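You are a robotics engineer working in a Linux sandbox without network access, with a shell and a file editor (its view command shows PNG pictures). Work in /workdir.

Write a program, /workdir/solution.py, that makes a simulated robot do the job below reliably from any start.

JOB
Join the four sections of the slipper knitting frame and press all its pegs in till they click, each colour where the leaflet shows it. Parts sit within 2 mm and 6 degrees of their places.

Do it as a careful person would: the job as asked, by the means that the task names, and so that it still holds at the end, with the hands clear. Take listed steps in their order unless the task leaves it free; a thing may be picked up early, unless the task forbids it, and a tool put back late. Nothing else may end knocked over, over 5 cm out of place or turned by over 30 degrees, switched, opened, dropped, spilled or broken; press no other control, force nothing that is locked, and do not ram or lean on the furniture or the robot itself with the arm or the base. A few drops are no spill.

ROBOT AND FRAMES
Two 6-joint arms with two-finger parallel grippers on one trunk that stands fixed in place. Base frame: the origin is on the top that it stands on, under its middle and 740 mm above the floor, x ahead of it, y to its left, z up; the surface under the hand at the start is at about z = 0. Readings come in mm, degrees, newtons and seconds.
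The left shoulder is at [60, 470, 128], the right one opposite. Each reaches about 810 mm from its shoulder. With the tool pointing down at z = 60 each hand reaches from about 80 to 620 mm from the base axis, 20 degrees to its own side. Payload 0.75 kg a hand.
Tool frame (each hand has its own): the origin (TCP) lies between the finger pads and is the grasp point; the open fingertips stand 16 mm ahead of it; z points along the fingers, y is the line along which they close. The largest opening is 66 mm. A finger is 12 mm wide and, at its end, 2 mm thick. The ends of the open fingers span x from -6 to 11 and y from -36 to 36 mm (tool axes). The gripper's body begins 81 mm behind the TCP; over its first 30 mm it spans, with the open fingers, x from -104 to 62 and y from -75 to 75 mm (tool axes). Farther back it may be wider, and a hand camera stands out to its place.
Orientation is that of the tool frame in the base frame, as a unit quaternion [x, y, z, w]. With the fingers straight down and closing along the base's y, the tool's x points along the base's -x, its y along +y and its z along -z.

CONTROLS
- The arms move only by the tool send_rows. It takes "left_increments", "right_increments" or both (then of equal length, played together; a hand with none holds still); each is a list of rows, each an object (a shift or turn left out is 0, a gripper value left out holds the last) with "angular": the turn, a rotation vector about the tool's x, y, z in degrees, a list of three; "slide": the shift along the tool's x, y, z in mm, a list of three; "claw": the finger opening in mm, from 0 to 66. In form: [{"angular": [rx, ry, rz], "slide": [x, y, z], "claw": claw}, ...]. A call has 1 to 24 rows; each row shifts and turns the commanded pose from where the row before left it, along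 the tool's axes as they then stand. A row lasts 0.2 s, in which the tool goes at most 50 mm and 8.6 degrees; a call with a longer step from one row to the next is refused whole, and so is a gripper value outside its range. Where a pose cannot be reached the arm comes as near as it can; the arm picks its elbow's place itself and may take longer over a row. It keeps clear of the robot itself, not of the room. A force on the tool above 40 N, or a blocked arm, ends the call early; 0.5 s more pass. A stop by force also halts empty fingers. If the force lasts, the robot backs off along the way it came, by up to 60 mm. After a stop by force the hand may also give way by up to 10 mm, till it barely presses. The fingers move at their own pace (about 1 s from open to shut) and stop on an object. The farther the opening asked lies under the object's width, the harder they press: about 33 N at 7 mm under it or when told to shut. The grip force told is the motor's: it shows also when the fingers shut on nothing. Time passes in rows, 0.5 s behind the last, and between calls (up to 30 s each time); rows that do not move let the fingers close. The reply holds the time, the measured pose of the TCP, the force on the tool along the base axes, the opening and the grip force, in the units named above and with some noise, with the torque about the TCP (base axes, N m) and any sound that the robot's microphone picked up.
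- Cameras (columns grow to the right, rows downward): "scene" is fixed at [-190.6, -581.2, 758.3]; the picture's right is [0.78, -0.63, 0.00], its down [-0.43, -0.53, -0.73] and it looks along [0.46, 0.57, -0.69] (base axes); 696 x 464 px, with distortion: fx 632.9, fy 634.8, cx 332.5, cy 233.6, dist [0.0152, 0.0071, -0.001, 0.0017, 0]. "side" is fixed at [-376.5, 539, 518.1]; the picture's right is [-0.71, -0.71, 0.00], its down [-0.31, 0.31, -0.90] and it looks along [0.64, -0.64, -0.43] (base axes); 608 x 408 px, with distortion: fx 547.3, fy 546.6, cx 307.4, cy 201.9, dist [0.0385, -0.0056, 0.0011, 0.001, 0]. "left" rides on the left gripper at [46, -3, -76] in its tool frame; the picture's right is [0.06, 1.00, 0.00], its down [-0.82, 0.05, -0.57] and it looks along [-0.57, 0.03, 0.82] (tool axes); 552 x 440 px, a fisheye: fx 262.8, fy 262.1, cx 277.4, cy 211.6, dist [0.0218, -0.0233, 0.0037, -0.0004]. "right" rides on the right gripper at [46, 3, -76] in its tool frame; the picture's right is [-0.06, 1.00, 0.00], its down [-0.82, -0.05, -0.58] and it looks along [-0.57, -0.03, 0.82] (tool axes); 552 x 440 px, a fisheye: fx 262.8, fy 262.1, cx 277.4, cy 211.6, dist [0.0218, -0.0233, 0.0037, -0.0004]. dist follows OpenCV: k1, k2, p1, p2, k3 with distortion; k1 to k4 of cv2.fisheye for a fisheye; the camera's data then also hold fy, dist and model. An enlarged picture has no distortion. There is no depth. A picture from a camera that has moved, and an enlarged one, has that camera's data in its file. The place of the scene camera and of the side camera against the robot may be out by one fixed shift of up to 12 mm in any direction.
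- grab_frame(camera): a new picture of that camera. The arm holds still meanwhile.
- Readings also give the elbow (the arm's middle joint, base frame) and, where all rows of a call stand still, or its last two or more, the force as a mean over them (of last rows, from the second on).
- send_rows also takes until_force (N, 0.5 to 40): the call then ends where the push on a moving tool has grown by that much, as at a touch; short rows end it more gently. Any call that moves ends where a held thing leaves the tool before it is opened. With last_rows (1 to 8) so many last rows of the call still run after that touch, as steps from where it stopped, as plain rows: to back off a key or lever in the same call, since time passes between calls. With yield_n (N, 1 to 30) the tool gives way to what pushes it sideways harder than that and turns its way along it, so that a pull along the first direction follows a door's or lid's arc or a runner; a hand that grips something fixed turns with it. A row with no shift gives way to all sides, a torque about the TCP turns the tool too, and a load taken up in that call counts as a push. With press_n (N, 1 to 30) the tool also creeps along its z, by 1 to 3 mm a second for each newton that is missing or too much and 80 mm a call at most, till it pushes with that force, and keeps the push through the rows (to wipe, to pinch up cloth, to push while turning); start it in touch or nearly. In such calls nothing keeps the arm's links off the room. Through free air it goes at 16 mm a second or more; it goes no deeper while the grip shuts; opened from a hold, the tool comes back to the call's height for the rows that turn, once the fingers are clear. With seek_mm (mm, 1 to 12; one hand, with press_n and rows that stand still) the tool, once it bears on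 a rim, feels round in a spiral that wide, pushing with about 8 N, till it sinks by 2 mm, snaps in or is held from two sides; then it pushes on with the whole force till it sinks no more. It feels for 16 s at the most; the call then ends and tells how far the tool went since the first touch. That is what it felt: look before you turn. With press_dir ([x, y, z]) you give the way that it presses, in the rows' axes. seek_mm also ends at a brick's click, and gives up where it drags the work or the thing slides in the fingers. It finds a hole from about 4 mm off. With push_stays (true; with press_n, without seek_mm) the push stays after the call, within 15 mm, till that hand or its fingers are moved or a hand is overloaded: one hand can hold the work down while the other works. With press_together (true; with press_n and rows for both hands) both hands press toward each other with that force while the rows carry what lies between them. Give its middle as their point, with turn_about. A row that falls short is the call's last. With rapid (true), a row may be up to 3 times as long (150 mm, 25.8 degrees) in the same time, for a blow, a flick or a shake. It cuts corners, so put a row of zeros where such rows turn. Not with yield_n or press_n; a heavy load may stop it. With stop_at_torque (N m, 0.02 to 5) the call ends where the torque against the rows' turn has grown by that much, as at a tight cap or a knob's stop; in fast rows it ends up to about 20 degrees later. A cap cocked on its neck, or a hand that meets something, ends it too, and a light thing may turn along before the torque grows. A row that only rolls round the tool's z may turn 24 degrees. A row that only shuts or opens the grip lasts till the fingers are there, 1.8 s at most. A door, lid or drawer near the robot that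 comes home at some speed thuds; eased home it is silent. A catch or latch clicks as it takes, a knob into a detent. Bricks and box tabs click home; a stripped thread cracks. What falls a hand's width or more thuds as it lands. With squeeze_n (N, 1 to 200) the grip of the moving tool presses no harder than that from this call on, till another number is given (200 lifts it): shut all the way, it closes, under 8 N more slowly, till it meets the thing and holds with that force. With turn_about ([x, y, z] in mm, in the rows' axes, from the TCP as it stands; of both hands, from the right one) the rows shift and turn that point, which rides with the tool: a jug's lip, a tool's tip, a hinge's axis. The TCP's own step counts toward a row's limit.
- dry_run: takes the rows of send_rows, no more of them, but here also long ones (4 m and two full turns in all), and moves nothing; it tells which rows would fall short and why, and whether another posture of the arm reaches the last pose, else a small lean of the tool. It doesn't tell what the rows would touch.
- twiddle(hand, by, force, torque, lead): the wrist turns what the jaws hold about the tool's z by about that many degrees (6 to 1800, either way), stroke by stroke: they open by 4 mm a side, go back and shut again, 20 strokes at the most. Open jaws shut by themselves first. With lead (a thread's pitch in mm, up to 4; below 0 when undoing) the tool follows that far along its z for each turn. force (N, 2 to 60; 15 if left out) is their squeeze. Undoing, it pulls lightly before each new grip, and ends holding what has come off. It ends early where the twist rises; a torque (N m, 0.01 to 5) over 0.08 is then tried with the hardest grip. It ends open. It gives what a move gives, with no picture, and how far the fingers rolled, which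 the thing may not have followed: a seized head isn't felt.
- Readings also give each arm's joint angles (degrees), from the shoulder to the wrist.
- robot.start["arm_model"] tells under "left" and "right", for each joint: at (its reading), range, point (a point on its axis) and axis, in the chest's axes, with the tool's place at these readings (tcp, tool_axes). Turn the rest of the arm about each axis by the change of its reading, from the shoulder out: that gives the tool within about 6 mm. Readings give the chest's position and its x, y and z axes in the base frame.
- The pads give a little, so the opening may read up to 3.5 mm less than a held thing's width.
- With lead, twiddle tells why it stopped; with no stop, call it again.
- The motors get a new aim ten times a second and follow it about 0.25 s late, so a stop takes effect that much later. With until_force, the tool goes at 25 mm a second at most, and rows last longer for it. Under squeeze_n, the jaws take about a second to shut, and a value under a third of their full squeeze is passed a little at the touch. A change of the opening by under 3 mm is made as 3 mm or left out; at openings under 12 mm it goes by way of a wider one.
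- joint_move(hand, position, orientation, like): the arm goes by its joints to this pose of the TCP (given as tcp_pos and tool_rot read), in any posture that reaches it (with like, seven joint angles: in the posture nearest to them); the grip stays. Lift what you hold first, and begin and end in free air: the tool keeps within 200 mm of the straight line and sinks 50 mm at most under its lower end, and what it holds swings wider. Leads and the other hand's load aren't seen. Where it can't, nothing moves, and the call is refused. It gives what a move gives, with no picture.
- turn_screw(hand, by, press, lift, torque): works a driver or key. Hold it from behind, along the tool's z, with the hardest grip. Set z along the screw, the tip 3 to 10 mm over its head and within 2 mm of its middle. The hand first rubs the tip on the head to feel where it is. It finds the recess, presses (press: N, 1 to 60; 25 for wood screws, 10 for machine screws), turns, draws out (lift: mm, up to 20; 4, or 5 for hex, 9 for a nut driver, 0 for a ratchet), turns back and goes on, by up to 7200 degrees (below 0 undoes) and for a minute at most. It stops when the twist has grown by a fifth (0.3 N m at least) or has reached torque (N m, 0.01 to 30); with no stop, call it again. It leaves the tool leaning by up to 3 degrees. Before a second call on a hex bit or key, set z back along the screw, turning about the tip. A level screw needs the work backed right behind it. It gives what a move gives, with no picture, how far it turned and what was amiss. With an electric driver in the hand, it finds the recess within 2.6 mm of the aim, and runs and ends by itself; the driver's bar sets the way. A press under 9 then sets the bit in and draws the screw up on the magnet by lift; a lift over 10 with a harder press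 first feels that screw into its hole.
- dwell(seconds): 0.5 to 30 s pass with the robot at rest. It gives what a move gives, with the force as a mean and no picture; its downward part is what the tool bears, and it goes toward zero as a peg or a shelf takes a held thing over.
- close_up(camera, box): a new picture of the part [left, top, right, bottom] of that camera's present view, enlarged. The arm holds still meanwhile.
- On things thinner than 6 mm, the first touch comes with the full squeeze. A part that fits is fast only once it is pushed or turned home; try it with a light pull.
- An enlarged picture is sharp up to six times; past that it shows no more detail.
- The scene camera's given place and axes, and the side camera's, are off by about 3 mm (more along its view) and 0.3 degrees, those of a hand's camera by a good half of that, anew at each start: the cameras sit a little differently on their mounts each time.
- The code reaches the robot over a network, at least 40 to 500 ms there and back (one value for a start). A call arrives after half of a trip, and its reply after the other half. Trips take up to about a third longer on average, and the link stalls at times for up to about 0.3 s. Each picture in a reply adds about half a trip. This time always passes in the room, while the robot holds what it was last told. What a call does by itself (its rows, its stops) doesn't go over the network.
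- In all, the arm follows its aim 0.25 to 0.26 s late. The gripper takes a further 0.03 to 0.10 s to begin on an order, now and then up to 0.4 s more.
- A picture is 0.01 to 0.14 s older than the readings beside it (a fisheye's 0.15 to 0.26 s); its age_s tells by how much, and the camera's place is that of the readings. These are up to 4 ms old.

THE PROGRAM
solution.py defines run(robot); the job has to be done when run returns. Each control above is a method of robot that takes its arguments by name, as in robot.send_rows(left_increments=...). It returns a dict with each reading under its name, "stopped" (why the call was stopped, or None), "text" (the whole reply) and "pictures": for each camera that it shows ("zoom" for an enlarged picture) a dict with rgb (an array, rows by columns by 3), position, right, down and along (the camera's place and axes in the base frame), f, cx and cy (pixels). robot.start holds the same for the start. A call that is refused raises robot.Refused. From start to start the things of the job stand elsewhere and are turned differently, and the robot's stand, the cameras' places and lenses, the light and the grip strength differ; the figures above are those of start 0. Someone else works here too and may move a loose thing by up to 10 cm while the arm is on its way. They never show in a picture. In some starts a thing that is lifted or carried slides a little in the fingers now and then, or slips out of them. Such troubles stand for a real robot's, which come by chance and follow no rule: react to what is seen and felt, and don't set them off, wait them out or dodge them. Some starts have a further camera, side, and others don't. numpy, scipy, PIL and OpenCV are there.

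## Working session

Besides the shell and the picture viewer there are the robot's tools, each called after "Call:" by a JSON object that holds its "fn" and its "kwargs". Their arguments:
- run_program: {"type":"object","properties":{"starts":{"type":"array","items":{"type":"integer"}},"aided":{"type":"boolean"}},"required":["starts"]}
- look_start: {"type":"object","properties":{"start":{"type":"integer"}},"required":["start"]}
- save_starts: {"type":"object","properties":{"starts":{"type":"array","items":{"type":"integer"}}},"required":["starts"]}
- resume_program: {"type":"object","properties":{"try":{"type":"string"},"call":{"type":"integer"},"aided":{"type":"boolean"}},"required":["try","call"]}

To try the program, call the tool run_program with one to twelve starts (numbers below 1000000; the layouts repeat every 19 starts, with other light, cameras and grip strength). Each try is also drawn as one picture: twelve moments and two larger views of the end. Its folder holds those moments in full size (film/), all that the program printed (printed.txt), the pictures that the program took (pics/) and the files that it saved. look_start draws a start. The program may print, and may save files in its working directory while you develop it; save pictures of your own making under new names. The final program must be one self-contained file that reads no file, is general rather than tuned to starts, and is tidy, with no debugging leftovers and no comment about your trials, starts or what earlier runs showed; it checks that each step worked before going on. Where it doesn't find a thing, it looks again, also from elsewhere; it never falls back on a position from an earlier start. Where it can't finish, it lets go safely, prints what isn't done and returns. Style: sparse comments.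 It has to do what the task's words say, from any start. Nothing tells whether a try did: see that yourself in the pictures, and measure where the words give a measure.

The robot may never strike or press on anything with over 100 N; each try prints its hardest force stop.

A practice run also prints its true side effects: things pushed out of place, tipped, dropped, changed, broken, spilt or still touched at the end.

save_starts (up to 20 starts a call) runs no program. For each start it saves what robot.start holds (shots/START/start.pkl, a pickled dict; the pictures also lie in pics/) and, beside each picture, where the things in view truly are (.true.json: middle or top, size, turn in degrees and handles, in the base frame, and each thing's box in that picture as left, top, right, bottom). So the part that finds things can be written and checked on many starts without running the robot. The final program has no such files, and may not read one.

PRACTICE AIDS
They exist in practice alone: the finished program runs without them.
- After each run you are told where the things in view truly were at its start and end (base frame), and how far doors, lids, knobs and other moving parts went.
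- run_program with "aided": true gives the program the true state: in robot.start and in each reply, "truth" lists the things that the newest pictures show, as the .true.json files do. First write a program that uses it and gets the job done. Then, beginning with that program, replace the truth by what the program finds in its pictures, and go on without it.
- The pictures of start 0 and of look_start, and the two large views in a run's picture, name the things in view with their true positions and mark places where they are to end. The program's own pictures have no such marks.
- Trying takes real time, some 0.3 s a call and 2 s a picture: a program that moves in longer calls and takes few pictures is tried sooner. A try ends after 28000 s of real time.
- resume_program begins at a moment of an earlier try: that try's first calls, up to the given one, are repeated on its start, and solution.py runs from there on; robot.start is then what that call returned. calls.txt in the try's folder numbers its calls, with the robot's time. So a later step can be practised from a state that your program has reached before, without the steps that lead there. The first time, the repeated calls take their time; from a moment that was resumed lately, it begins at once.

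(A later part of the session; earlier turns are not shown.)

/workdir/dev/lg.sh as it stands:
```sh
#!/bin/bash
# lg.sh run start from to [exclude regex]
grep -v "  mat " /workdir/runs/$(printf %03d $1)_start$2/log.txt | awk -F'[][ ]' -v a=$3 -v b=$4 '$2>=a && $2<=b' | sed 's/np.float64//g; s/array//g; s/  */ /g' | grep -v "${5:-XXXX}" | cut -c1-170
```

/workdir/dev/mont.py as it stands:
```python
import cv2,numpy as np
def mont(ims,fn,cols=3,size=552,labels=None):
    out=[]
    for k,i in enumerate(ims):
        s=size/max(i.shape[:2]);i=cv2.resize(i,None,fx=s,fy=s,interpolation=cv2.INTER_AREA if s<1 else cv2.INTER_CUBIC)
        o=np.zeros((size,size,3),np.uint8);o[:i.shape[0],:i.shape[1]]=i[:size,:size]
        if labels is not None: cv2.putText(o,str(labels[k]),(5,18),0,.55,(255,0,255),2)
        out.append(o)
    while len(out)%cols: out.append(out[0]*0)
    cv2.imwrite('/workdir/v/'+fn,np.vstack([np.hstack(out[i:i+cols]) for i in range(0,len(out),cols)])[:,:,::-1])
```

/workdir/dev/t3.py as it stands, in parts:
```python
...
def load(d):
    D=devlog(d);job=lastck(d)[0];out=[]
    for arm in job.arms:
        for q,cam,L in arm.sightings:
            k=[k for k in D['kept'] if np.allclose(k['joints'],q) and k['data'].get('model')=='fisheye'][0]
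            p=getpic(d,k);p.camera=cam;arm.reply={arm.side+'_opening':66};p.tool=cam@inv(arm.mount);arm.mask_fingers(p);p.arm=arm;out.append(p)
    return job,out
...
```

```bash
cd /workdir; sed -n 291,545p src/h_build.py
```

```text
        lift = max(0, 14 - self.relief().room(apply(M, body), 12))
        self.travel(arm, shift(z=lift) @ M)
        self.measure(apply(goal(), key), near)
        for attempt in range(6):
            self.hover(goal(), key, 4.5)
            self.measure(apply(goal(), key), near)
            dither = shift(*arc(0.5 * (attempt > 1), 0, 270, 4)[attempt % 4])
            self.line_up(dither @ goal(), key, within)
            point = apply(part.held, key)
            arm.sink(point, apply(arm.pose(), point)[2] - apply(goal(), key)[2] + depth)
            if self.ease_in(goal, key, near):
                return
            arm.follow([shift(z=z) @ arm.pose() for z in (0, 4, 7)], rest=0)
        raise Setback(f'the {part.kind} part would not go in')

    # ------------------------------------------------------------ sections

    def seat(self, k):
        """Where section k goes, given how those before it really lie."""
        lugged = levelled(self.sections[0].pose)
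        if k == 3:
            a, b = (apply(straight.pose, [-HALF_STRAIGHT - 0.45, 0, 0]) for straight in self.sections[1:3])
            return planar(*((a + b) / 2)[:2], lugged[2, 3], heading(a - b) + 90)
        swing = offset(lugged @ SEATS[1][1], self.sections[1].pose)[5] if k == 2 else 0
        pivot = shift(x=HALF_STRAIGHT - 3.5)
        return lugged @ SEATS[k][1] @ pivot @ planar(0, 0, 0, np.clip(swing / DEG, -1, 1)) @ inv(pivot)

    def well_placed(self, lugged):
        """Whether the frame that starts with this end will lie flat on the mat."""
        points = apply(lugged.pose, at_height(along_polygon(box(*FRAME_HALF - 6), 5)[0], 0) + FRAME_MIDDLE)
        return (BARE.under(points) == MAT_TOP).all() and lugged.middle[2] < MAT_TOP + THICK / 2 + 4

    def lay_first(self):
        self.choose_site()
        self.clear_site(18, but='lugged')
        self.fetch('lugged', self.site[None])
        part = self.load
        self.put(self.site)
        part.fitted = True
        self.sections.append(part)
        self.move_frame([], np.eye(4))

    def fetch_straight(self, seat):
        """Takes a straight either way round, but so that the camera will be over the lugged end."""
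        goal = self.fetch('straight', seat @ pose(turn(2, np.array([0, np.pi])), np.zeros(3)),
                          lambda tools: np.where(tools[:, :3, 0] @ seat[:3, 0] > 0, 0, np.inf))
        part, flip = self.load, inv(seat) @ goal
        part.held, part.grasp.local = part.held @ flip, flip @ part.grasp.local

    def join(self, k):
        kind, arm = SEATS[k][0], self.main
        self.clear_site(10)
        if kind == 'straight':
            self.fetch_straight(self.seat(k))
        else:
            self.fetch(kind, self.seat(k)[None])
        part, key = self.load, np.array([HALF_STRAIGHT - 3.5 if kind == 'straight' else -3.5, 0, 0])
        self.enter(lambda: self.seat(k), key, THICK, 4.5, self.sections[1:] if k == 3 else (), 0.45)
        arm.move(self.seat(k) @ inv(part.held), step=3)
        for newtons in (7, 7, 7):
            arm.lean_on(apply(part.held, key), newtons)
            self.measure(apply(self.seat(k), key), ())
            proud = (apply(part.pose, key) - apply(self.seat(k), key))[2]
            log('  seated', offset(self.seat(k), part.pose) / [1, 1, 1, DEG, DEG, DEG], arm.reading('contact_force'))
            if proud < 2:
                break
        else:
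            raise Setback(f'the {kind} section has stuck in its joint')
        arm.follow([arm.pose()])
        seen = part.pose
        self.let_go(26 * UP)
        part.pose, part.fitted = levelled(shift(z=self.seat(k)[2, 3] - seen[2, 3]) @ seen), True
        self.sections.append(part)

    def loosen(self, k):
        """Counts the sections from k on as loose again, unless they have pegs in them."""
        if all(hole[0] < k for hole in self.pegs):
            for part in self.sections[k:]:
                part.fitted = False
            del self.sections[k:]
            self.look(apply(self.site, FRAME_MIDDLE))

    def check_joints(self):
        """Looks over the sections and what lies near them."""
        try:
            picture = self.overlook()
        except Setback:
            self.loosen(0)
            raise
        log('  joined', [offset(self.sections[0].pose @ SEATS[n][1], s.pose) / [1, 1, 1, DEG, DEG, DEG] for n, s in enumerate(self.sections)][1:])
        for k, section in enumerate(self.sections):
            error = offset(self.sections[0].pose @ SEATS[k][1], section.pose)
            colour = colour_share(picture.behind(self.pegs.values()), section.kind, section.pose)
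            if (min(section.share, colour) < 0.5 or np.linalg.norm(error[:3]) > 4 or abs(error[5]) > 5 * DEG
                    or (len(self.sections) == 1 and not self.well_placed(section))):
                log('  out of seat', section.share, colour)
                self.loosen(k)
                raise Setback(f'the {section.kind} section is not in its seat')
        self.note(picture, apply(self.site, FRAME_MIDDLE))

    def add_section(self, k):
        while len(self.sections) <= k:
            if self.sections:
                self.join(len(self.sections))
            else:
                self.lay_first()
        self.check_joints()

    # ------------------------------------------------------------ pegs

    def stand_peg(self, hole):
        arm = self.main
        self.clear_site(4)
        self.fetch(PEGS[hole])
        part, relief, clicks = self.load, self.relief(), arm.clicks
        spins = pose(turn(2, np.arange(0, 360, 10) * DEG), np.zeros(3))
        poses = shift(z=5) @ levelled(self.home(hole)) @ spins @ inv(part.held)
        inward = unit((apply(self.site, FRAME_MIDDLE) - self.home(hole)[:3, 3])[:2])
        costs = reach_costs(arm, relief, poses) - 2.5 * unit(poses[:, :2, 2]) @ inward
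        costs += [crowding(relief, M, 26) + crowding(relief, M, 16) for M in poses]
        costs += 0.01 * np.abs(arm.joints_for(poses) - arm.joints()).max(1) / DEG
        log('  spin', costs.argmin() * 10, costs.min().round(1))
        if costs.min() == np.inf:
            raise Setback('the hole cannot be reached with this hold')
        spin = spins[costs.argmin()]
        try:
            self.enter(lambda: levelled(self.home(hole)) @ spin, np.zeros(3), STEM, 5.5,
                       [self.sections[hole[0]]], 0.6)
        except Setback:
            # Drawing a peg out of its hole would lift the section, so it is left there.
            x, y, z = offset(self.home(hole), arm.pose() @ part.held)[:3]
            if np.hypot(x, y) > 4 or z > STEM + (8 if arm.reading('opening') < 3 else -1.6):
                raise
            log('  left in the hole', x, y, z)
        arm.follow([arm.pose()])
        self.let_go(14 * UP - 22 * arm.pose()[:3, 2], 11)
        part.pose, part.fitted, part.clicked = shift(z=STANDS_PROUD) @ self.home(hole), True, arm.clicks > clicks
        self.pegs[hole] = part

    def press_pose(self, point):
        R = pointing(*grid(np.arange(-180, 180, 15), [0]))
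        poses = pose(R, point - R @ FINGERTIP)
        costs = reach_costs(self.main, self.relief(), poses)
        costs += 0.02 * np.abs(self.main.joints_for(poses) - self.main.joints()).max(1) / DEG
        inward = unit((apply(self.site, FRAME_MIDDLE) - point)[:2])
        return poses[(costs - 1.5 * poses[:, :2, 0] @ inward).argmin()]

    def inspect_peg(self, hole):
        """Looks at a peg from straight above it, and gives its height over its seat."""
        arm, peg = self.main, self.pegs[hole]
        for like in (None, (heading(self.site[:, 0]), 25), (heading(self.site[:, 1]), -20)):
            if like is None:
                self.travel(arm, shift(z=25) @ self.press_pose(apply(peg.pose, peg.shape.length * UP)), claw=44)
                picture = arm.picture(np.vstack([around(peg.solid(), 8), square(self.home(hole)[:3, 3], 42)]))
                if not self.see_frame(picture, [self.sections[hole[0]]]):
                    raise Setback('the frame is not where it had been')
            proud = self.see_peg(self.overlook(like) if like else picture, hole)
            if proud is not None:
                return proud
        self.parts.remove(self.pegs.pop(hole))
        self.seek(peg.kind, peg.middle)
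        raise Setback('the peg does not stand in its hole')

    def press(self, head, axis):
        """Pushes down on a peg's head with the shut fingertips, ever harder, till a click is heard."""
        arm, clicks = self.main, self.main.clicks
        M = self.press_pose(head)
        if np.linalg.norm(offset(arm.pose(), shift(z=25) @ M) * [1, 1, 1, 40, 40, 40]) > 20:
            self.travel(arm, shift(z=25) @ M)
        arm.move(shift(z=4) @ M, claw=0)
        arm.settle(shift(z=4) @ M, 1.3, 3)
        try:
            arm.sink(FINGERTIP, arm.pose()[2, 3] - M[2, 3] + 1)
            for newtons in (10, 7, 6, 6, 5, 4, 4, 4):
                if arm.clicks == clicks:
                    arm.lean_on(FINGERTIP, newtons, 0.6 * (axis - apply(arm.pose(), FINGERTIP))[:2])
                    log('  push', apply(arm.pose(), FINGERTIP) - np.r_[axis[:2], head[2]], arm.reading('contact_force'), arm.reply.get('heard'))
        except Stopped as stop:
            log('  stopped', stop)
        arm.follow([shift(z=dz) @ arm.pose() for dz in (0, 8, 16, 28)], rest=1)
        return arm.clicks > clicks

    def fit_peg(self, hole):
        if len(self.sections) < 4:
            self.add_section(3)
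        if hole not in self.pegs:
            self.stand_peg(hole)
        peg = self.pegs[hole]
        proud = self.inspect_peg(hole)
        if proud > SEEMS_HOME or not peg.clicked:
            head = apply(peg.pose, peg.shape.length * UP)
            upright = apply(self.home(hole), (peg.shape.length + min(proud, STANDS_PROUD)) * UP)
            peg.clicked |= self.press(upright + (head - upright) * [0.5, 0.5, 0], upright)
            if not peg.clicked and (proud > SEEMS_HOME or self.inspect_peg(hole) > SEEMS_HOME):
                raise Setback('the peg did not click')
        peg.pose, peg.clicked = self.home(hole), True

    def check_pegs(self):
        """Looks the pegs over from two sides, and sees to those that are not plainly home."""
        doubtful = list(self.pegs)
        for turned, tilt in [(90, 30), (-90, 30), (90, -20), (-90, -20)]:
            if doubtful:
                picture = self.overlook((heading(self.site[:, 0]) + turned, tilt))
                heights = {hole: self.see_peg(picture, hole) for hole in doubtful}
                doubtful = [hole for hole, proud in heights.items() if proud is None or proud > SEEMS_HOME]
        for hole in doubtful:
            self.fit_peg(hole)

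    # ------------------------------------------------------------ the whole job

    def attempt(self, step, *args):
        """Tries a step several times; says whether it was done."""
        for attempt in range(10):
            try:
                if attempt:
                    self.free_hands()
                    if self.sections:
                        self.check_joints()
                log('STEP', step.__name__, args)
                step(*args)
                checkpoint(self)
                return True
            except (Setback, self.robot.Refused) as trouble:
                setback(trouble)
        return False

    def build(self):
        for arm in self.arms:
            if len(arm.sightings) < 8:
                self.attempt(self.survey, arm)
        log({kind: self.missing(kind) for kind in KIT})
        if all(self.attempt(self.add_section, k) for k in range(len(self.sections), 4)):
            for hole in PEGS:
                if hole not in self.pegs or not self.pegs[hole].clicked:
                    self.attempt(self.fit_peg, hole)
            self.attempt(self.check_pegs)

    def stand_clear(self):
        if self.load or min(arm.pose()[2, 3] for arm in self.arms) < 90:
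            self.free_hands()
        for arm in self.arms:
            self.park(arm)

    def undone(self):
        names = ['lugged end', 'first straight', 'second straight', 'plain end']
        return ([f'the {name} is not joined' for name in names[len(self.sections):]]
                + [f'the {colour} peg is not home in hole {n + 1} of the {names[k]}'
                   for (k, n), colour in PEGS.items() if (k, n) not in self.pegs or not self.pegs[k, n].clicked])


def run(robot):
    job = Builder(robot)
    job.build()
    job.attempt(job.stand_clear)
    print('Not done: ' + '; '.join(job.undone()) if job.undone() else 'The frame is joined and all pegs are home.')
```

Call:
{"fn": "run_program", "kwargs": {"starts": [6,9,10,13,17,18]}}

```text
start 6: the program ran to its end; ended at 1733 s after 966 calls; force stops 0; side effects: none; picture: runs/019_start6/film.png
truly, at the start (base frame, mm): lugged frame end middle [295.0, 251.0, 17.0], turned -147.0 degrees; plain frame end middle [435.0, 337.0, 15.0], turned 11.0 degrees; straight frame section middle [258.0, -263.0, 17.0], turned 96.0 degrees; straight frame section middle [325.0, -98.0, 17.0], turned -116.0 degrees; orange frame peg middle [421.0, 260.0, 14.0], turned 153.0 degrees; white frame peg middle [337.0, 69.0, 14.0], turned -27.0 degrees; white frame peg middle [279.0, 48.0, 14.0], turned 89.0 degrees; orange frame peg middle [488.0, -226.0, 6.0], turned 24.0 degrees; white frame peg middle [171.0, -85.0, 6.0], turned 153.0 degrees; white frame peg middle [260.0, 96.0, 14.0], turned 10.0 degrees; orange frame peg middle [228.0, 75.0, 14.0], turned -4.0 degrees; white frame peg middle [261.0, 151.0, 14.0], turned 22.0 degrees; white frame peg middle [426.0, 19.0, 14.0], turned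 -9.0 degrees; orange frame peg middle [393.0, -301.0, 14.0], turned 49.0 degrees; white frame peg middle [267.0, -176.0, 14.0], turned 47.0 degrees; white frame peg middle [480.0, -168.0, 6.0], turned 42.0 degrees
truly, at the end (base frame, mm): lugged frame end middle [279.0, 267.0, 17.0], turned 90.0 degrees; plain frame end middle [280.0, 159.0, 17.0], turned -90.0 degrees; straight frame section middle [316.0, 207.0, 17.0], turned -90.0 degrees; straight frame section middle [244.0, 207.0, 17.0], turned -90.0 degrees; orange frame peg middle [247.0, 165.0, 38.0], turned -105.0 degrees; white frame peg middle [316.0, 220.0, 38.0], turned -10.0 degrees; white frame peg middle [293.0, 269.0, 38.0], turned 83.0 degrees; orange frame peg middle [313.0, 165.0, 38.0], turned 133.0 degrees; white frame peg middle [266.0, 145.0, 38.0], turned -30.0 degrees; white frame peg middle [244.0, 220.0, 38.0], turned -166.0 degrees; orange frame peg middle [313.0, 249.0, 38.0], turned 24.0 degrees; white frame peg middle [266.0, 269.0, 38.0], turned 114.0 degrees; white frame peg middle [316.0, 194.0, 38.0], turned -100.0 degrees; orange frame peg middle [246.0, 249.0, 38.0], turned 157.0 degrees; white frame peg middle [244.0, 194.0, 38.0], turned -122.0 degrees; white frame peg middle [294.0, 145.0, 38.0], turned 18.0 degrees
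[]
real 2175 calls 966 t 1733.0

start 9: the program ran to its end; ended at 1970 s after 1144 calls; force stops 0; side effects: none; picture: runs/019_start9/film.png
truly, at the start (base frame, mm): lugged frame end middle [178.0, 62.0, 17.0], turned -87.0 degrees; plain frame end middle [279.0, 240.0, 17.0], turned 160.0 degrees; straight frame section middle [281.0, 42.0, 17.0], turned 87.0 degrees; straight frame section middle [161.0, -86.0, 17.0], turned -114.0 degrees; orange frame peg middle [238.0, 407.0, 14.0], turned 136.0 degrees; white frame peg middle [265.0, 146.0, 14.0], turned -108.0 degrees; white frame peg middle [311.0, 149.0, 14.0], turned -175.0 degrees; orange frame peg middle [390.0, -100.0, 14.0], turned 155.0 degrees; white frame peg middle [362.0, 110.0, 14.0], turned -124.0 degrees; white frame peg middle [209.0, 193.0, 14.0], turned 172.0 degrees; orange frame peg middle [232.0, -32.0, 14.0], turned -134.0 degrees; white frame peg middle [190.0, 314.0, 14.0], turned -95.0 degrees; white frame peg middle [371.0, -13.0, 14.0], turned 36.0 degrees; orange frame peg middle [296.0, -301.0, 6.0], turned -86.0 degrees; white frame peg middle [350.0, 71.0, 14.0], turned -155.0 degrees; white frame peg middle [300.0, -116.0, 14.0], turned 148.0 degrees
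truly, at the end (base frame, mm): lugged frame end middle [238.0, 235.0, 17.0], turned 86.0 degrees; plain frame end middle [230.0, 126.0, 17.0], turned -94.0 degrees; straight frame section middle [198.0, 177.0, 17.0], turned -94.0 degrees; straight frame section middle [269.0, 172.0, 17.0], turned 86.0 degrees; orange frame peg middle [270.0, 215.0, 38.0], turned 19.0 degrees; white frame peg middle [224.0, 237.0, 39.0], turned 40.0 degrees; white frame peg middle [215.0, 114.0, 38.0], turned -107.0 degrees; orange frame peg middle [264.0, 130.0, 38.0], turned 11.0 degrees; white frame peg middle [199.0, 190.0, 38.0], turned 172.0 degrees; white frame peg middle [252.0, 235.0, 38.0], turned 116.0 degrees; orange frame peg middle [203.0, 219.0, 38.0], turned 153.0 degrees; white frame peg middle [270.0, 185.0, 38.0], turned 16.0 degrees; white frame peg middle [243.0, 112.0, 38.0], turned 10.0 degrees; orange frame peg middle [197.0, 135.0, 38.0], turned -126.0 degrees; white frame peg middle [197.0, 164.0, 38.0], turned -147.0 degrees; white frame peg middle [269.0, 159.0, 38.0], turned 15.0 degrees
[]
real 3086 calls 1144 t 1969.6

start 10: the program ran to its end; ended at 1078 s after 478 calls; force stops 0; side effects: none; picture: runs/019_start10/film.png
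truly, at the start (base frame, mm): lugged frame end middle [370.0, 48.0, 17.0], turned -98.0 degrees; plain frame end middle [302.0, 314.0, 17.0], turned 91.0 degrees; straight frame section middle [201.0, 83.0, 15.0], turned -47.0 degrees; straight frame section middle [232.0, -12.0, 17.0], turned 58.0 degrees; orange frame peg middle [419.0, 235.0, 14.0], turned -180.0 degrees; white frame peg middle [233.0, 132.0, 14.0], turned -149.0 degrees; white frame peg middle [286.0, 124.0, 14.0], turned 62.0 degrees; orange frame peg middle [377.0, -354.0, 6.0], turned -35.0 degrees; white frame peg middle [352.0, 217.0, 14.0], turned 4.0 degrees; white frame peg middle [309.0, 364.0, 14.0], turned 79.0 degrees; orange frame peg middle [307.0, 156.0, 14.0], turned 12.0 degrees; white frame peg middle [231.0, 297.0, 14.0], turned 145.0 degrees; white frame peg middle [246.0, -180.0, 14.0], turned 80.0 degrees; orange frame peg middle [348.0, -209.0, 14.0], turned 134.0 degrees; white frame peg middle [260.0, -232.0, 14.0], turned -177.0 degrees; white frame peg middle [458.0, -200.0, 6.0], turned -180.0 degrees
truly, at the end (base frame, mm): lugged frame end middle [372.0, 46.0, 17.0], turned -98.0 degrees; plain frame end middle [356.0, 33.0, 33.0], turned -62.0 degrees; straight frame section middle [201.0, 83.0, 15.0], turned -47.0 degrees; straight frame section middle [232.0, -12.0, 17.0], turned 58.0 degrees; orange frame peg middle [418.0, 235.0, 14.0], turned 145.0 degrees; white frame peg middle [232.0, 132.0, 14.0], turned 162.0 degrees; white frame peg middle [286.0, 125.0, 14.0], turned 99.0 degrees; orange frame peg middle [377.0, -354.0, 6.0], turned -35.0 degrees; white frame peg middle [426.0, 341.0, 14.0], turned 0.0 degrees; white frame peg middle [309.0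, 365.0, 14.0], turned 113.0 degrees; orange frame peg middle [333.0, 78.0, 31.0], turned -71.0 degrees; white frame peg middle [230.0, 298.0, 14.0], turned 110.0 degrees; white frame peg middle [246.0, -179.0, 14.0], turned 120.0 degrees; orange frame peg middle [348.0, -207.0, 14.0], turned 98.0 degrees; white frame peg middle [259.0, -232.0, 14.0], turned 138.0 degrees; white frame peg middle [458.0, -200.0, 6.0], turned -180.0 degrees
['the lugged end is not joined', 'the first straight is not joined', 'the second straight is not joined', 'the plain end is not joined', 'the orange peg is not home in hole 1 of the lugged end', 'the white peg is not home in hole 2 of the lugged end', 'the white peg is not home in hole 3 of the lugged end', 'the orange peg is not home in hole 4 of the lugged end', 'the white peg is not home in hole 1 of the first straight', 'the white peg is not home in hole 2 of the first straight', 'the white peg is not home in hole 1 of the second straight', 'the white peg is not home in hole 2 of the second straight', 'the orange peg is not home in hole 1 of the plain end', 'the white peg is not home in hole 2 of the plain end', 'the white peg is not home in hole 3 of the plain end', 'the orange peg is not home in hole 4 of the plain end', 'the yellow peg is not home in hole 5 of the lugged end']
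real 1092 calls 478 t 1078.4

start 13: the program ran to its end; ended at 1566 s after 929 calls; force stops 0; side effects: none; picture: runs/019_start13/film.png
truly, at the start (base frame, mm): lugged frame end middle [199.0, 268.0, 17.0], turned -25.0 degrees; plain frame end middle [252.0, 97.0, 17.0], turned 145.0 degrees; straight frame section middle [201.0, -34.0, 17.0], turned -73.0 degrees; straight frame section middle [269.0, -96.0, 17.0], turned 170.0 degrees; orange frame peg middle [294.0, 346.0, 6.0], turned 89.0 degrees; white frame peg middle [354.0, 8.0, 14.0], turned -177.0 degrees; white frame peg middle [281.0, 289.0, 14.0], turned -141.0 degrees; orange frame peg middle [291.0, -193.0, 14.0], turned 131.0 degrees; white frame peg middle [384.0, -16.0, 14.0], turned -158.0 degrees; white frame peg middle [421.0, 50.0, 6.0], turned -18.0 degrees; orange frame peg middle [170.0, 107.0, 14.0], turned 174.0 degrees; white frame peg middle [405.0, 108.0, 11.0], turned -73.0 degrees; white frame peg middle [329.0, -29.0, 14.0], turned -122.0 degrees; orange frame peg middle [408.0, -279.0, 12.0], turned -21.0 degrees; white frame peg middle [150.0, -175.0, 9.0], turned 46.0 degrees; white frame peg middle [363.0, -225.0, 14.0], turned -180.0 degrees
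truly, at the end (base frame, mm): lugged frame end middle [250.0, 269.0, 17.0], turned 93.0 degrees; plain frame end middle [254.0, 160.0, 17.0], turned -87.0 degrees; straight frame section middle [216.0, 207.0, 17.0], turned -88.0 degrees; straight frame section middle [288.0, 210.0, 17.0], turned -88.0 degrees; orange frame peg middle [221.0, 165.0, 38.0], turned 68.0 degrees; white frame peg middle [217.0, 194.0, 38.0], turned -121.0 degrees; white frame peg middle [263.0, 271.0, 38.0], turned 87.0 degrees; orange frame peg middle [217.0, 249.0, 38.0], turned 160.0 degrees; white frame peg middle [216.0, 220.0, 38.0], turned 168.0 degrees; white frame peg middle [241.0, 146.0, 38.0], turned 93.0 degrees; orange frame peg middle [284.0, 253.0, 38.0], turned 29.0 degrees; white frame peg middle [289.0, 197.0, 38.0], turned 26.0 degrees; white frame peg middle [236.0, 270.0, 38.0], turned 157.0 degrees; orange frame peg middle [287.0, 168.0, 38.0], turned -26.0 degrees; white frame peg middle [288.0, 223.0, 38.0], turned -165.0 degrees; white frame peg middle [269.0, 147.0, 38.0], turned 12.0 degrees
[]
real 2115 calls 929 t 1566.0

start 17: the program ran to its end; ended at 1639 s after 953 calls; force stops 1, the hardest at 45 N; side effects: none; picture: runs/019_start17/film.png
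truly, at the start (base frame, mm): lugged frame end middle [151.0, -47.0, 16.0], turned 119.0 degrees; plain frame end middle [158.0, 209.0, 17.0], turned 147.0 degrees; straight frame section middle [279.0, -52.0, 17.0], turned -15.0 degrees; straight frame section middle [289.0, -109.0, 17.0], turned 177.0 degrees; orange frame peg middle [197.0, 99.0, 14.0], turned -93.0 degrees; white frame peg middle [365.0, 139.0, 14.0], turned 14.0 degrees; white frame peg middle [352.0, 32.0, 14.0], turned -89.0 degrees; orange frame peg middle [317.0, -262.0, 14.0], turned -150.0 degrees; white frame peg middle [260.0, 183.0, 14.0], turned -111.0 degrees; white frame peg middle [339.0, 328.0, 14.0], turned 177.0 degrees; orange frame peg middle [389.0, -44.0, 13.0], turned 116.0 degrees; white frame peg middle [236.0, 244.0, 14.0], turned 129.0 degrees; white frame peg middle [263.0, 85.0, 14.0], turned 108.0 degrees; orange frame peg middle [400.0, -321.0, 6.0], turned -49.0 degrees; white frame peg middle [406.0, 173.0, 11.0], turned -27.0 degrees; white frame peg middle [315.0, -320.0, 6.0], turned -94.0 degrees
truly, at the end (base frame, mm): lugged frame end middle [231.0, 271.0, 17.0], turned 92.0 degrees; plain frame end middle [235.0, 162.0, 17.0], turned -88.0 degrees; straight frame section middle [197.0, 209.0, 17.0], turned 92.0 degrees; straight frame section middle [269.0, 211.0, 17.0], turned -88.0 degrees; orange frame peg middle [265.0, 253.0, 38.0], turned 67.0 degrees; white frame peg middle [221.0, 148.0, 38.0], turned -104.0 degrees; white frame peg middle [269.0, 224.0, 38.0], turned 39.0 degrees; orange frame peg middle [268.0, 169.0, 38.0], turned -9.0 degrees; white frame peg middle [197.0, 222.0, 38.0], turned -151.0 degrees; white frame peg middle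 [198.0, 196.0, 38.0], turned -127.0 degrees; orange frame peg middle [199.0, 252.0, 38.0], turned 11.0 degrees; white frame peg middle [218.0, 272.0, 38.0], turned -146.0 degrees; white frame peg middle [245.0, 272.0, 38.0], turned 83.0 degrees; orange frame peg middle [202.0, 167.0, 38.0], turned 173.0 degrees; white frame peg middle [270.0, 198.0, 38.0], turned 40.0 degrees; white frame peg middle [249.0, 149.0, 38.0], turned 66.0 degrees
[]
real 2198 calls 953 t 1638.7

start 18: the program ran to its end; ended at 1962 s after 1133 calls; force stops 1, the hardest at 40 N; side effects: none; picture: runs/019_start18/film.png
truly, at the start (base frame, mm): lugged frame end middle [162.0, 76.0, 17.0], turned -109.0 degrees; plain frame end middle [207.0, -83.0, 17.0], turned -32.0 degrees; straight frame section middle [316.0, 71.0, 17.0], turned -165.0 degrees; straight frame section middle [403.0, -37.0, 16.0], turned -149.0 degrees; orange frame peg middle [387.0, 57.0, 14.0], turned 157.0 degrees; white frame peg middle [283.0, 321.0, 14.0], turned 123.0 degrees; white frame peg middle [200.0, 306.0, 14.0], turned 148.0 degrees; orange frame peg middle [408.0, -118.0, 9.0], turned -5.0 degrees; white frame peg middle [380.0, 379.0, 13.0], turned 130.0 degrees; white frame peg middle [269.0, 164.0, 14.0], turned 148.0 degrees; orange frame peg middle [308.0, -91.0, 14.0], turned 145.0 degrees; white frame peg middle [132.0, 321.0, 6.0], turned 163.0 degrees; white frame peg middle [374.0, 12.0, 14.0], turned -120.0 degrees; orange frame peg middle [365.0, -122.0, 14.0], turned 168.0 degrees; white frame peg middle [231.0, -174.0, 14.0], turned 149.0 degrees; white frame peg middle [467.0, -214.0, 6.0], turned 64.0 degrees
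truly, at the end (base frame, mm): lugged frame end middle [262.0, 235.0, 17.0], turned 98.0 degrees; plain frame end middle [276.0, 128.0, 17.0], turned -82.0 degrees; straight frame section middle [234.0, 170.0, 17.0], turned -83.0 degrees; straight frame section middle [306.0, 181.0, 17.0], turned 97.0 degrees; orange frame peg middle [231.0, 212.0, 38.0], turned 125.0 degrees; white frame peg middle [275.0, 239.0, 38.0], turned 92.0 degrees; white frame peg middle [248.0, 235.0, 38.0], turned -118.0 degrees; orange frame peg middle [242.0, 129.0, 38.0], turned -95.0 degrees; white frame peg middle [265.0, 113.0, 38.0], turned -141.0 degrees; white frame peg middle [233.0, 183.0, 38.0], turned 141.0 degrees; orange frame peg middle [297.0, 222.0, 38.0], turned 64.0 degrees; white frame peg middle [236.0, 157.0, 38.0], turned -123.0 degrees; white frame peg middle [307.0, 168.0, 38.0], turned -89.0 degrees; orange frame peg middle [308.0, 139.0, 38.0], turned 85.0 degrees; white frame peg middle [304.0, 193.0, 38.0], turned -121.0 degrees; white frame peg middle [292.0, 117.0, 38.0], turned 66.0 degrees
[]
real 3158 calls 1133 t 1961.5
```

```bash
cd /workdir; grep -H SETBACK runs/019_start*/log.txt | cut -c1-220; cat lg.sh; grep -v -E "  mat " runs/019_start10/log.txt | cut -c1-200 | head -150
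```

```text
runs/019_start10/log.txt:[117 247] SETBACK the orange part was not where it had been
runs/019_start10/log.txt:[156 316] SETBACK the plain part was not where it had been
runs/019_start10/log.txt:[194 401] SETBACK no lugged part is to be seen
runs/019_start10/log.txt:[237 509] SETBACK no lugged part is to be seen
runs/019_start10/log.txt:[276 598] SETBACK no lugged part is to be seen
runs/019_start10/log.txt:[314 684] SETBACK no lugged part is to be seen
runs/019_start10/log.txt:[357 790] SETBACK no lugged part is to be seen
runs/019_start10/log.txt:[396 879] SETBACK no lugged part is to be seen
runs/019_start10/log.txt:[434 965] SETBACK no lugged part is to be seen
runs/019_start10/log.txt:[477 1072] SETBACK no lugged part is to be seen
runs/019_start13/log.txt:[250 437] SETBACK the orange part was not where it had been
runs/019_start17/log.txt:[420 708] SETBACK the orange part was not where it had been
runs/019_start17/log.txt:[714 1216] SETBACK stopped in row 3 (right hand): the force on the tool passed its limit at 45 N (the readings are from after the stop); the commanded pose is now the me
runs/019_start17/log.txt:[726 1243] SETBACK the white part sits badly in the fingers
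runs/019_start18/log.txt:[349 607] SETBACK the white part was not where it had been
runs/019_start18/log.txt:[856 1494] SETBACK the orange part would not go in
runs/019_start18/log.txt:[898 1569] SETBACK stopped in row 3 (left hand): the force on the tool passed its limit at 40 N (the readings are from after the stop); the commanded pose is now the mea
runs/019_start18/log.txt:[1011 1734] SETBACK the orange part would not go in
runs/019_start6/log.txt:[144 285] SETBACK stopped in row 6 (left hand): the held thing left the tool; the commanded pose is now the measured one
runs/019_start6/log.txt:[898 1575] SETBACK the yellow part was not where it had been
runs/019_start9/log.txt:[774 1316] SETBACK the white part would not go in
runs/019_start9/log.txt:[991 1712] SETBACK the peg does not stand in its hole
runs/019_start9/log.txt:[1096 1862] SETBACK the yellow part would not go in
runs/019_start9/log.txt:[1108 1883] SETBACK the yellow part was not where it had been
[0 0] STEP survey (<sol.Arm object at 0x7f8b4dd75d30>,)
[48 87] calibrated left [12.89  2.2  -0.06 -0.01 -0.11 -0.04  0.24  0.06  0.45 -0.63  1.98 -1.3   0.    0.02 -0.09 -0.14  0.06  0.03 -1.82 -1.83  0.5  -0.1  -0.02  0.01] [0.45 0.26 0.44 0.42 0.48 0.65
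[48 87] == checkpoint 
[48 87] STEP survey (<sol.Arm object at 0x7f8b4dd59f90>,)
[97 194] calibrated right [ 0.39  3.48  0.35  0.18  0.3   0.16  0.05  0.15 -0.49 -0.9  -0.09  2.63  0.    0.02 -0.01 -0.1   0.06  0.18 -0.07 -0.61 -2.22 -0.13  0.01  0.02] [0.42 0.94 0.18 0.33 0.59 0.
[97 194] == checkpoint 
[97 194] {'lugged': 1, 'plain': 0, 'straight': 0, 'white': 0, 'orange': 0, 'yellow': 0}
[97 194] STEP add_section (0,)
[97 194] site left [-10.  211.5] 90.0 cost 18.32
[97 194] take orange [-25.1  113.12  13.49] left cost 0.8 26.2 0
[100 219]   refit orange [(np.float64(0.99), np.float64(0.4), array([ 1.1 , -0.63,  0.97]))]
[103 224]   at grasp [-0.05  0.07 -0.4 ] [-0.4  0.4 -0.9]
[105 228]   opening 7.8 32.9
[106 228]   in hand orange 1.0 [-0.19 -0.53 -0.3  -0.19 -0.42  0.32]
[108 232]   in hand orange 1.0 [-0.04  0.03  0.22  0.04 -0.25 -0.17]
[110 237]   down [ 2.21 -4.38 15.47] [-3.8  5.3 19.8]
[115 242]   refit orange [(np.float64(0.4), np.float64(5.6), array([0.08, 1.15, 8.75]))]
[115 242] seek orange [ 2.38 31.37 14.  ]
[117 247] SETBACK the orange part was not where it had been
[117 247] STEP add_section (0,)
[117 247] site left [-10.  211.5] 90.0 cost 12.32
[117 247] take white [ 20.39 174.06  14.71] left cost 1.5 26.2 0
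[119 255]   refit white [(np.float64(1.0), np.float64(-0.0), array([ 1.3 ,  0.92, -0.7 ]))]
[122 260]   at grasp [ 0.01  0.43 -0.22] [ 0.4 -0.9  0.2]
[124 263]   opening 7.8 32.8
[125 263]   in hand white 0.96 [ 0.1  -0.36 -0.05  0.12 -0.47 -0.02]
[127 267]   in hand white 0.98 [-0.07  0.09  0.24  0.45 -0.14  0.05]
[129 271]   down [ 0.52 -0.77  0.06] [-1.5  0.5  0.4]
[133 275]   refit white [(np.float64(0.96), np.float64(0.4), array([-0.38, -0.69,  0.51]))]
[133 275] take plain [-27.99 271.73  17.04] left cost 4.9 37.5 0
[135 280]   refit plain [(np.float64(0.9), np.float64(-0.2), array([-0.05, -0.77, -0.1 ]))]
[139 287]   at grasp [-0.08  0.27 -0.09] [-0.2 -0.7 -1.2]
[141 290]   opening 22.1 32.8
[142 290]   in hand plain 0.94 [-0.15 -1.15 -0.63  0.13 -0.27  0.76]
[145 297]   in hand plain 0.89 [ 0.12  0.05  0.06 -0.02 -0.2  -0.09]
[147 301]   down [ 4.16 -2.87 16.44] [-1.6  2.  15.7]
[152 306]   refit plain [(np.float64(0.28), np.float64(1.4), array([ 0.33, -0.48,  5.49]))]
[152 306] seek plain [ 28.37 -15.1   17.  ]
[156 316] SETBACK the plain part was not where it had been
[156 316] STEP add_section (0,)
[156 316] site left [-10.  211.5] 90.0 cost 0.32
[163 334]    gone orange [ 5.26 27.25 20.84]
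[194 401]    gone white [ 128.04 -248.19    4.47]
[194 401] SETBACK no lugged part is to be seen
[194 401] STEP add_section (0,)
[194 401] site left [-10.  211.5] 90.0 cost 0.32
[237 509] SETBACK no lugged part is to be seen
[237 509] STEP add_section (0,)
[237 509] site left [-10.  211.5] 90.0 cost 0.32
[249 540]    gone orange [ 1.15 29.8  18.43]
[276 598] SETBACK no lugged part is to be seen
[276 598] STEP add_section (0,)
[276 598] site left [-10.  211.5] 90.0 cost 0.32
[281 612]    gone orange [ 7.24 28.74 16.61]
[289 629]    gone orange [-0.28 29.27 20.56]
[314 684] SETBACK no lugged part is to be seen
[314 684] STEP add_section (0,)
[314 684] site left [-10.  211.5] 90.0 cost 0.32
[357 790] SETBACK no lugged part is to be seen
[357 790] STEP add_section (0,)
[357 790] site left [-10.  211.5] 90.0 cost 0.32
[396 879] SETBACK no lugged part is to be seen
[396 879] STEP add_section (0,)
[396 879] site left [-10.  211.5] 90.0 cost 0.32
[403 896]    gone orange [ 5.21 27.55 20.83]
[434 965]    gone white [ 127.12 -248.61    5.98]
[434 965] SETBACK no lugged part is to be seen
[434 965] STEP add_section (0,)
[434 965] site left [-10.  211.5] 90.0 cost 0.32
[477 1072] SETBACK no lugged part is to be seen
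[477 1072] STEP stand_clear ()
[478 1078] == checkpoint 
[478 1078] DONE ['the lugged end is not joined', 'the first straight is not joined', 'the second straight is not joined', 'the plain end is not joined', 'the orange peg is not home in hole 1 of the lucat: lg.sh: No such file or directory
```

View /workdir/runs/019_start10/film.png

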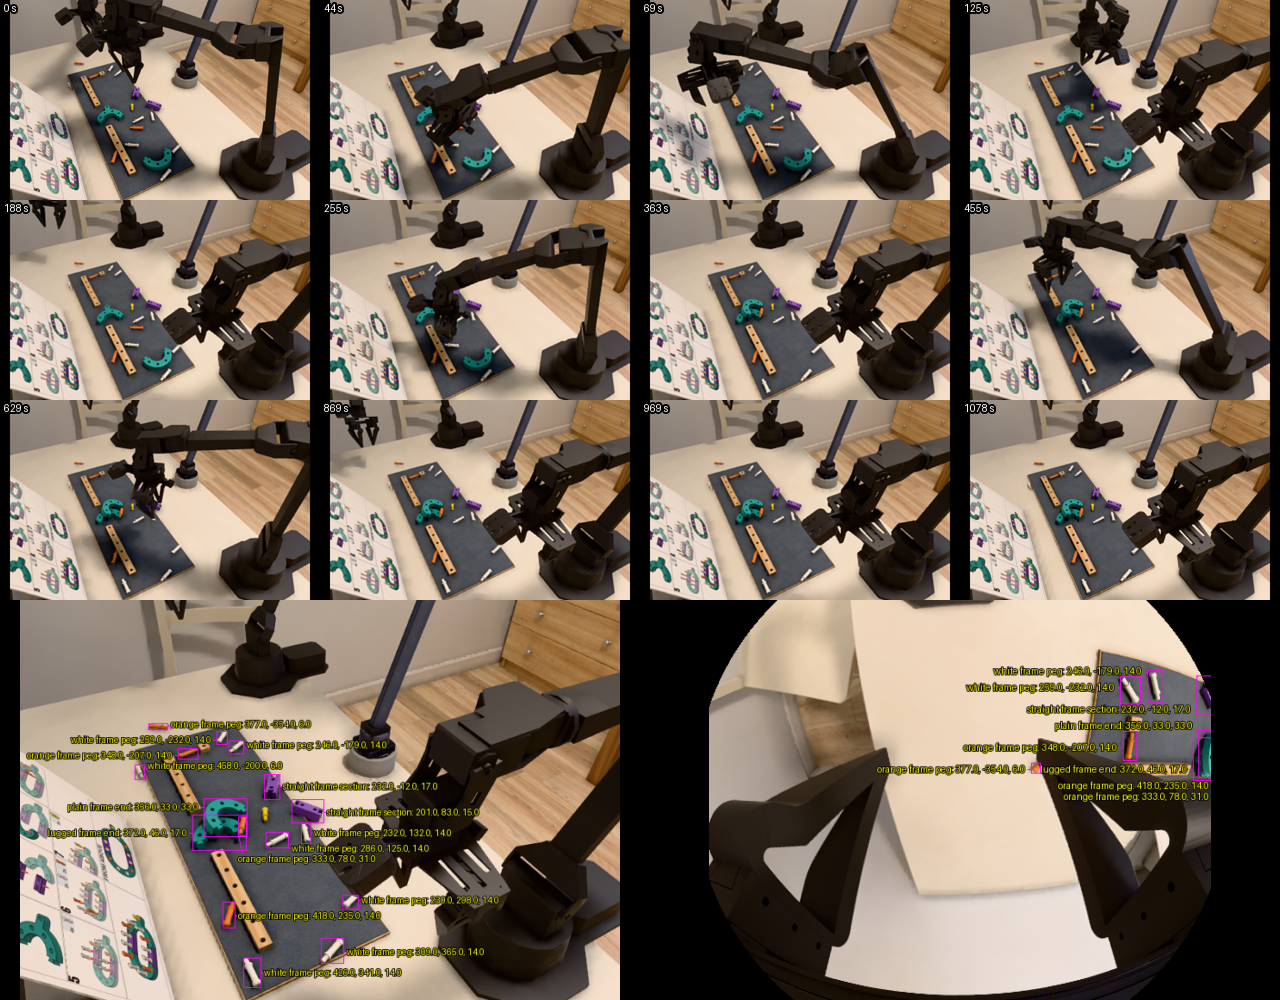

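```bash
cd /workdir/dev; ls; cat t19.py; cat vw.py; cat t20.py; python - <<'E'
import pickle,numpy as np
np.set_printoptions(precision=0,suppress=True)
d=pickle.load(open('../runs/019_start10/dev.pkl','rb'))
for k in d['kept']:
    if k['call']<98 and k['data'].get('model')!='fisheye':
        C=k['camera']; p=C[:3,3]-C[:3,2]*(C[2,3]-8)/C[2,2]
        print(k['call'],k['side'],p,[(m[0],round(float(m[2]),2)) for m in k['marks']])
E
```

```text
__pycache__
a1.py
a2.py
ba.py
ba4.pkl
bb4.pkl
c1.py
c2.py
dv.py
ex.py
g1.py
g2.py
g3.pkl
g3.py
hooks.py
k1.pkl
k1.py
k2.py
lg.sh
lib0.py
m1.py
mont.py
s1.py
s2.py
sol.py
sub.py
t1.py
t10.py
t11.py
t12.py
t13.py
t14.py
t15.py
t16.py
t17.py
t18.py
t19.py
t2.py
t20.py
t21.py
t3.py
t4.py
t5.py
t6.py
t7.py
t8.py
t9.py
vis0.py
vw.py
from dv import *
import time
# survey again on recorded pictures of a run
for d,ck in [(a.split(':')[0],int(a.split(':')[1])) for a in sys.argv[1:]]:
    D=devlog(d);job,_,_=pickle.load(open(f'{d}/ck_{ck:04d}.pkl','rb'));job.load=None
    old=job.parts;job.parts=[];t=time.time();n=0
    for arm in job.arms:
        ks=[k for k in D['kept'] if k['call']<=ck and k['side']==arm.side and k['data'].get('model')!='fisheye']
        for k,spot in zip(ks,job.tiles(arm)):
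            p=getpic(d,k);arm.place(p);arm.reply=dict(arm.reply,**{arm.side+'_opening':66});arm.mask_fingers(p);job.note(p,spot);n+=1
    print(n,time.time()-t,{kind: job.missing(kind) for kind in KIT})
    for p in job.parts:
        o=min(old,key=lambda o:np.linalg.norm(o.middle-p.middle));print(p.kind,p.middle,round(p.share,2),round(p.gap(),1),'|',o.kind,(o.middle-p.middle),round(o.share,2))
from dv import *
# usage: vw.py rundir call [call...]  (a-b ranges)
d=sys.argv[1];D=devlog(d);sel=[]
for a in sys.argv[2:]:
    lo,hi=(a.split('-')*2)[:2];sel+=[k for k in D['kept'] if int(lo)<=k['call']<=int(hi)]
n=len(sel);cols=min(n,3 if n<=6 else 4 if n<=12 else 6);size={1:800,2:640,3:500,4:400,6:280}[cols]
mont([marked(getpic(d,k)) for k in sel],'a.png',cols,size,[f"{k['call']} "+' '.join(f'{m[2]:.2f}' for m in k['marks']) for k in sel])
from dv import *
ims=[];labs=[]
for a in sys.argv[1:]:
    run,st,rng=a.split(':');d=f'../runs/{int(run):03d}_start{st}';D=devlog(d);lo,hi=(rng.split('-')*2)[:2]
    for k in D['kept']:
        if int(lo)<=k['call']<=int(hi): ims.append(marked(getpic(d,k)));labs.append(f"{st}:{k['call']} "+' '.join(f'{m[2]:.2f}' for m in k['marks'][:3]))
n=len(ims);cols=min(n,3 if n<=6 else 4 if n<=12 else 6);mont(ims,'a.png',cols,{1:800,2:640,3:500,4:400,6:280}[cols],labs)
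24 left [ -4. 192.   8.] [('white', 1.0), ('orange', 1.0), ('white', 1.0), ('yellow', 0.95), ('straight', 0.85)]
27 left [ 86. 213.   8.] [('white', 0.99), ('orange', 0.97), ('yellow', 0.96), ('white', 0.95), ('white', 0.97)]
30 left [137. 226.   8.] []
33 left [134. 376.   8.] [('orange', 0.94)]
36 left [ 90. 362.   8.] [('orange', 1.0), ('white', 1.0), ('white', 0.91), ('plain', 0.87)]
39 left [ 24. 311.   8.] [('white', 0.97), ('white', 0.96), ('plain', 0.88), ('orange', 0.99)]
42 left [ 22. 456.   8.] [('white', 0.98), ('plain', 0.73), ('white', 0.96)]
45 left [116. 486.   8.] [('white', 0.97)]
48 left [211. 508.   8.] []
73 right [  99. -212.    8.] []
76 right [  11. -227.    8.] [('yellow', 0.93)]
79 right [ -75. -227.    8.] [('yellow', 1.0), ('straight', 0.91)]
82 right [ -76. -377.    8.] [('white', 1.0), ('white', 1.0)]
85 right [   6. -380.    8.] [('orange', 1.0), ('white', 0.96), ('white', 0.91), ('white', 0.7)]
88 right [  58. -352.    8.] [('white', 0.9)]
91 right [  29. -475.    8.] [('orange', 0.9), ('white', 0.9)]
94 right [ -67. -503.    8.] [('orange', 0.95), ('white', 0.99)]
97 right [-154. -522.    8.] []
```

```bash
cd /workdir/dev; cat dv.py; python t20.py 19:10:24 19:10:27 19:10:30 19:10:73 19:10:76 19:10:79
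```

```text
import sys; sys.path.insert(0,'/workdir/dev')
from sol import *
import pickle,glob,json,os
from mont import mont
def rundir(run,start=None):
    if isinstance(run,str): return run
    return sorted(glob.glob(f'/workdir/runs/{run:03d}_start{start if start is not None else "*"}*'))[0]
def devlog(d):
    D=pickle.load(open(d+'/dev.pkl','rb'))
    fs=sorted([f for f in glob.glob(d+'/pics/*.png') if not os.path.basename(f).startswith('000_')],key=lambda f:int(os.path.basename(f).split('_')[0]))
    for k,f in zip(D['kept'][::-1],fs[::-1]): k['file']=f
    return D
def getpic(d,k):
    f=k['file']
    p=Picture(dict(k['data'],rgb=cv2.imread(f)[:,:,::-1].copy()));p.camera=k['camera'];p.tool=k['tool'];p.joints=k['joints'];p.k=k
    return p
def draw(p,items,k=1.0,gamma=.7):
    im=cv2.resize((255*(p.rgb/255.)**gamma).astype(np.uint8),None,fx=k,fy=k,interpolation=cv2.INTER_CUBIC)
    for n,(shape,M) in enumerate(items):
        for u in p.outline(shape,M)[1]: cv2.circle(im,tuple(np.round(((u+.5)*k-.5)*8).astype(int)),6,[(255,0,0),(0,255,0),(0,128,255)][n%3],-1,cv2.LINE_AA,3)
    return im
def marked(p,k=1.0): return draw(p,[(SHAPES[kd],p.camera@M) for kd,M,s in p.k['marks']],k)
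def lastck(d): return pickle.load(open(sorted(glob.glob(d+'/ck_*.pkl'))[-1],'rb'))
```

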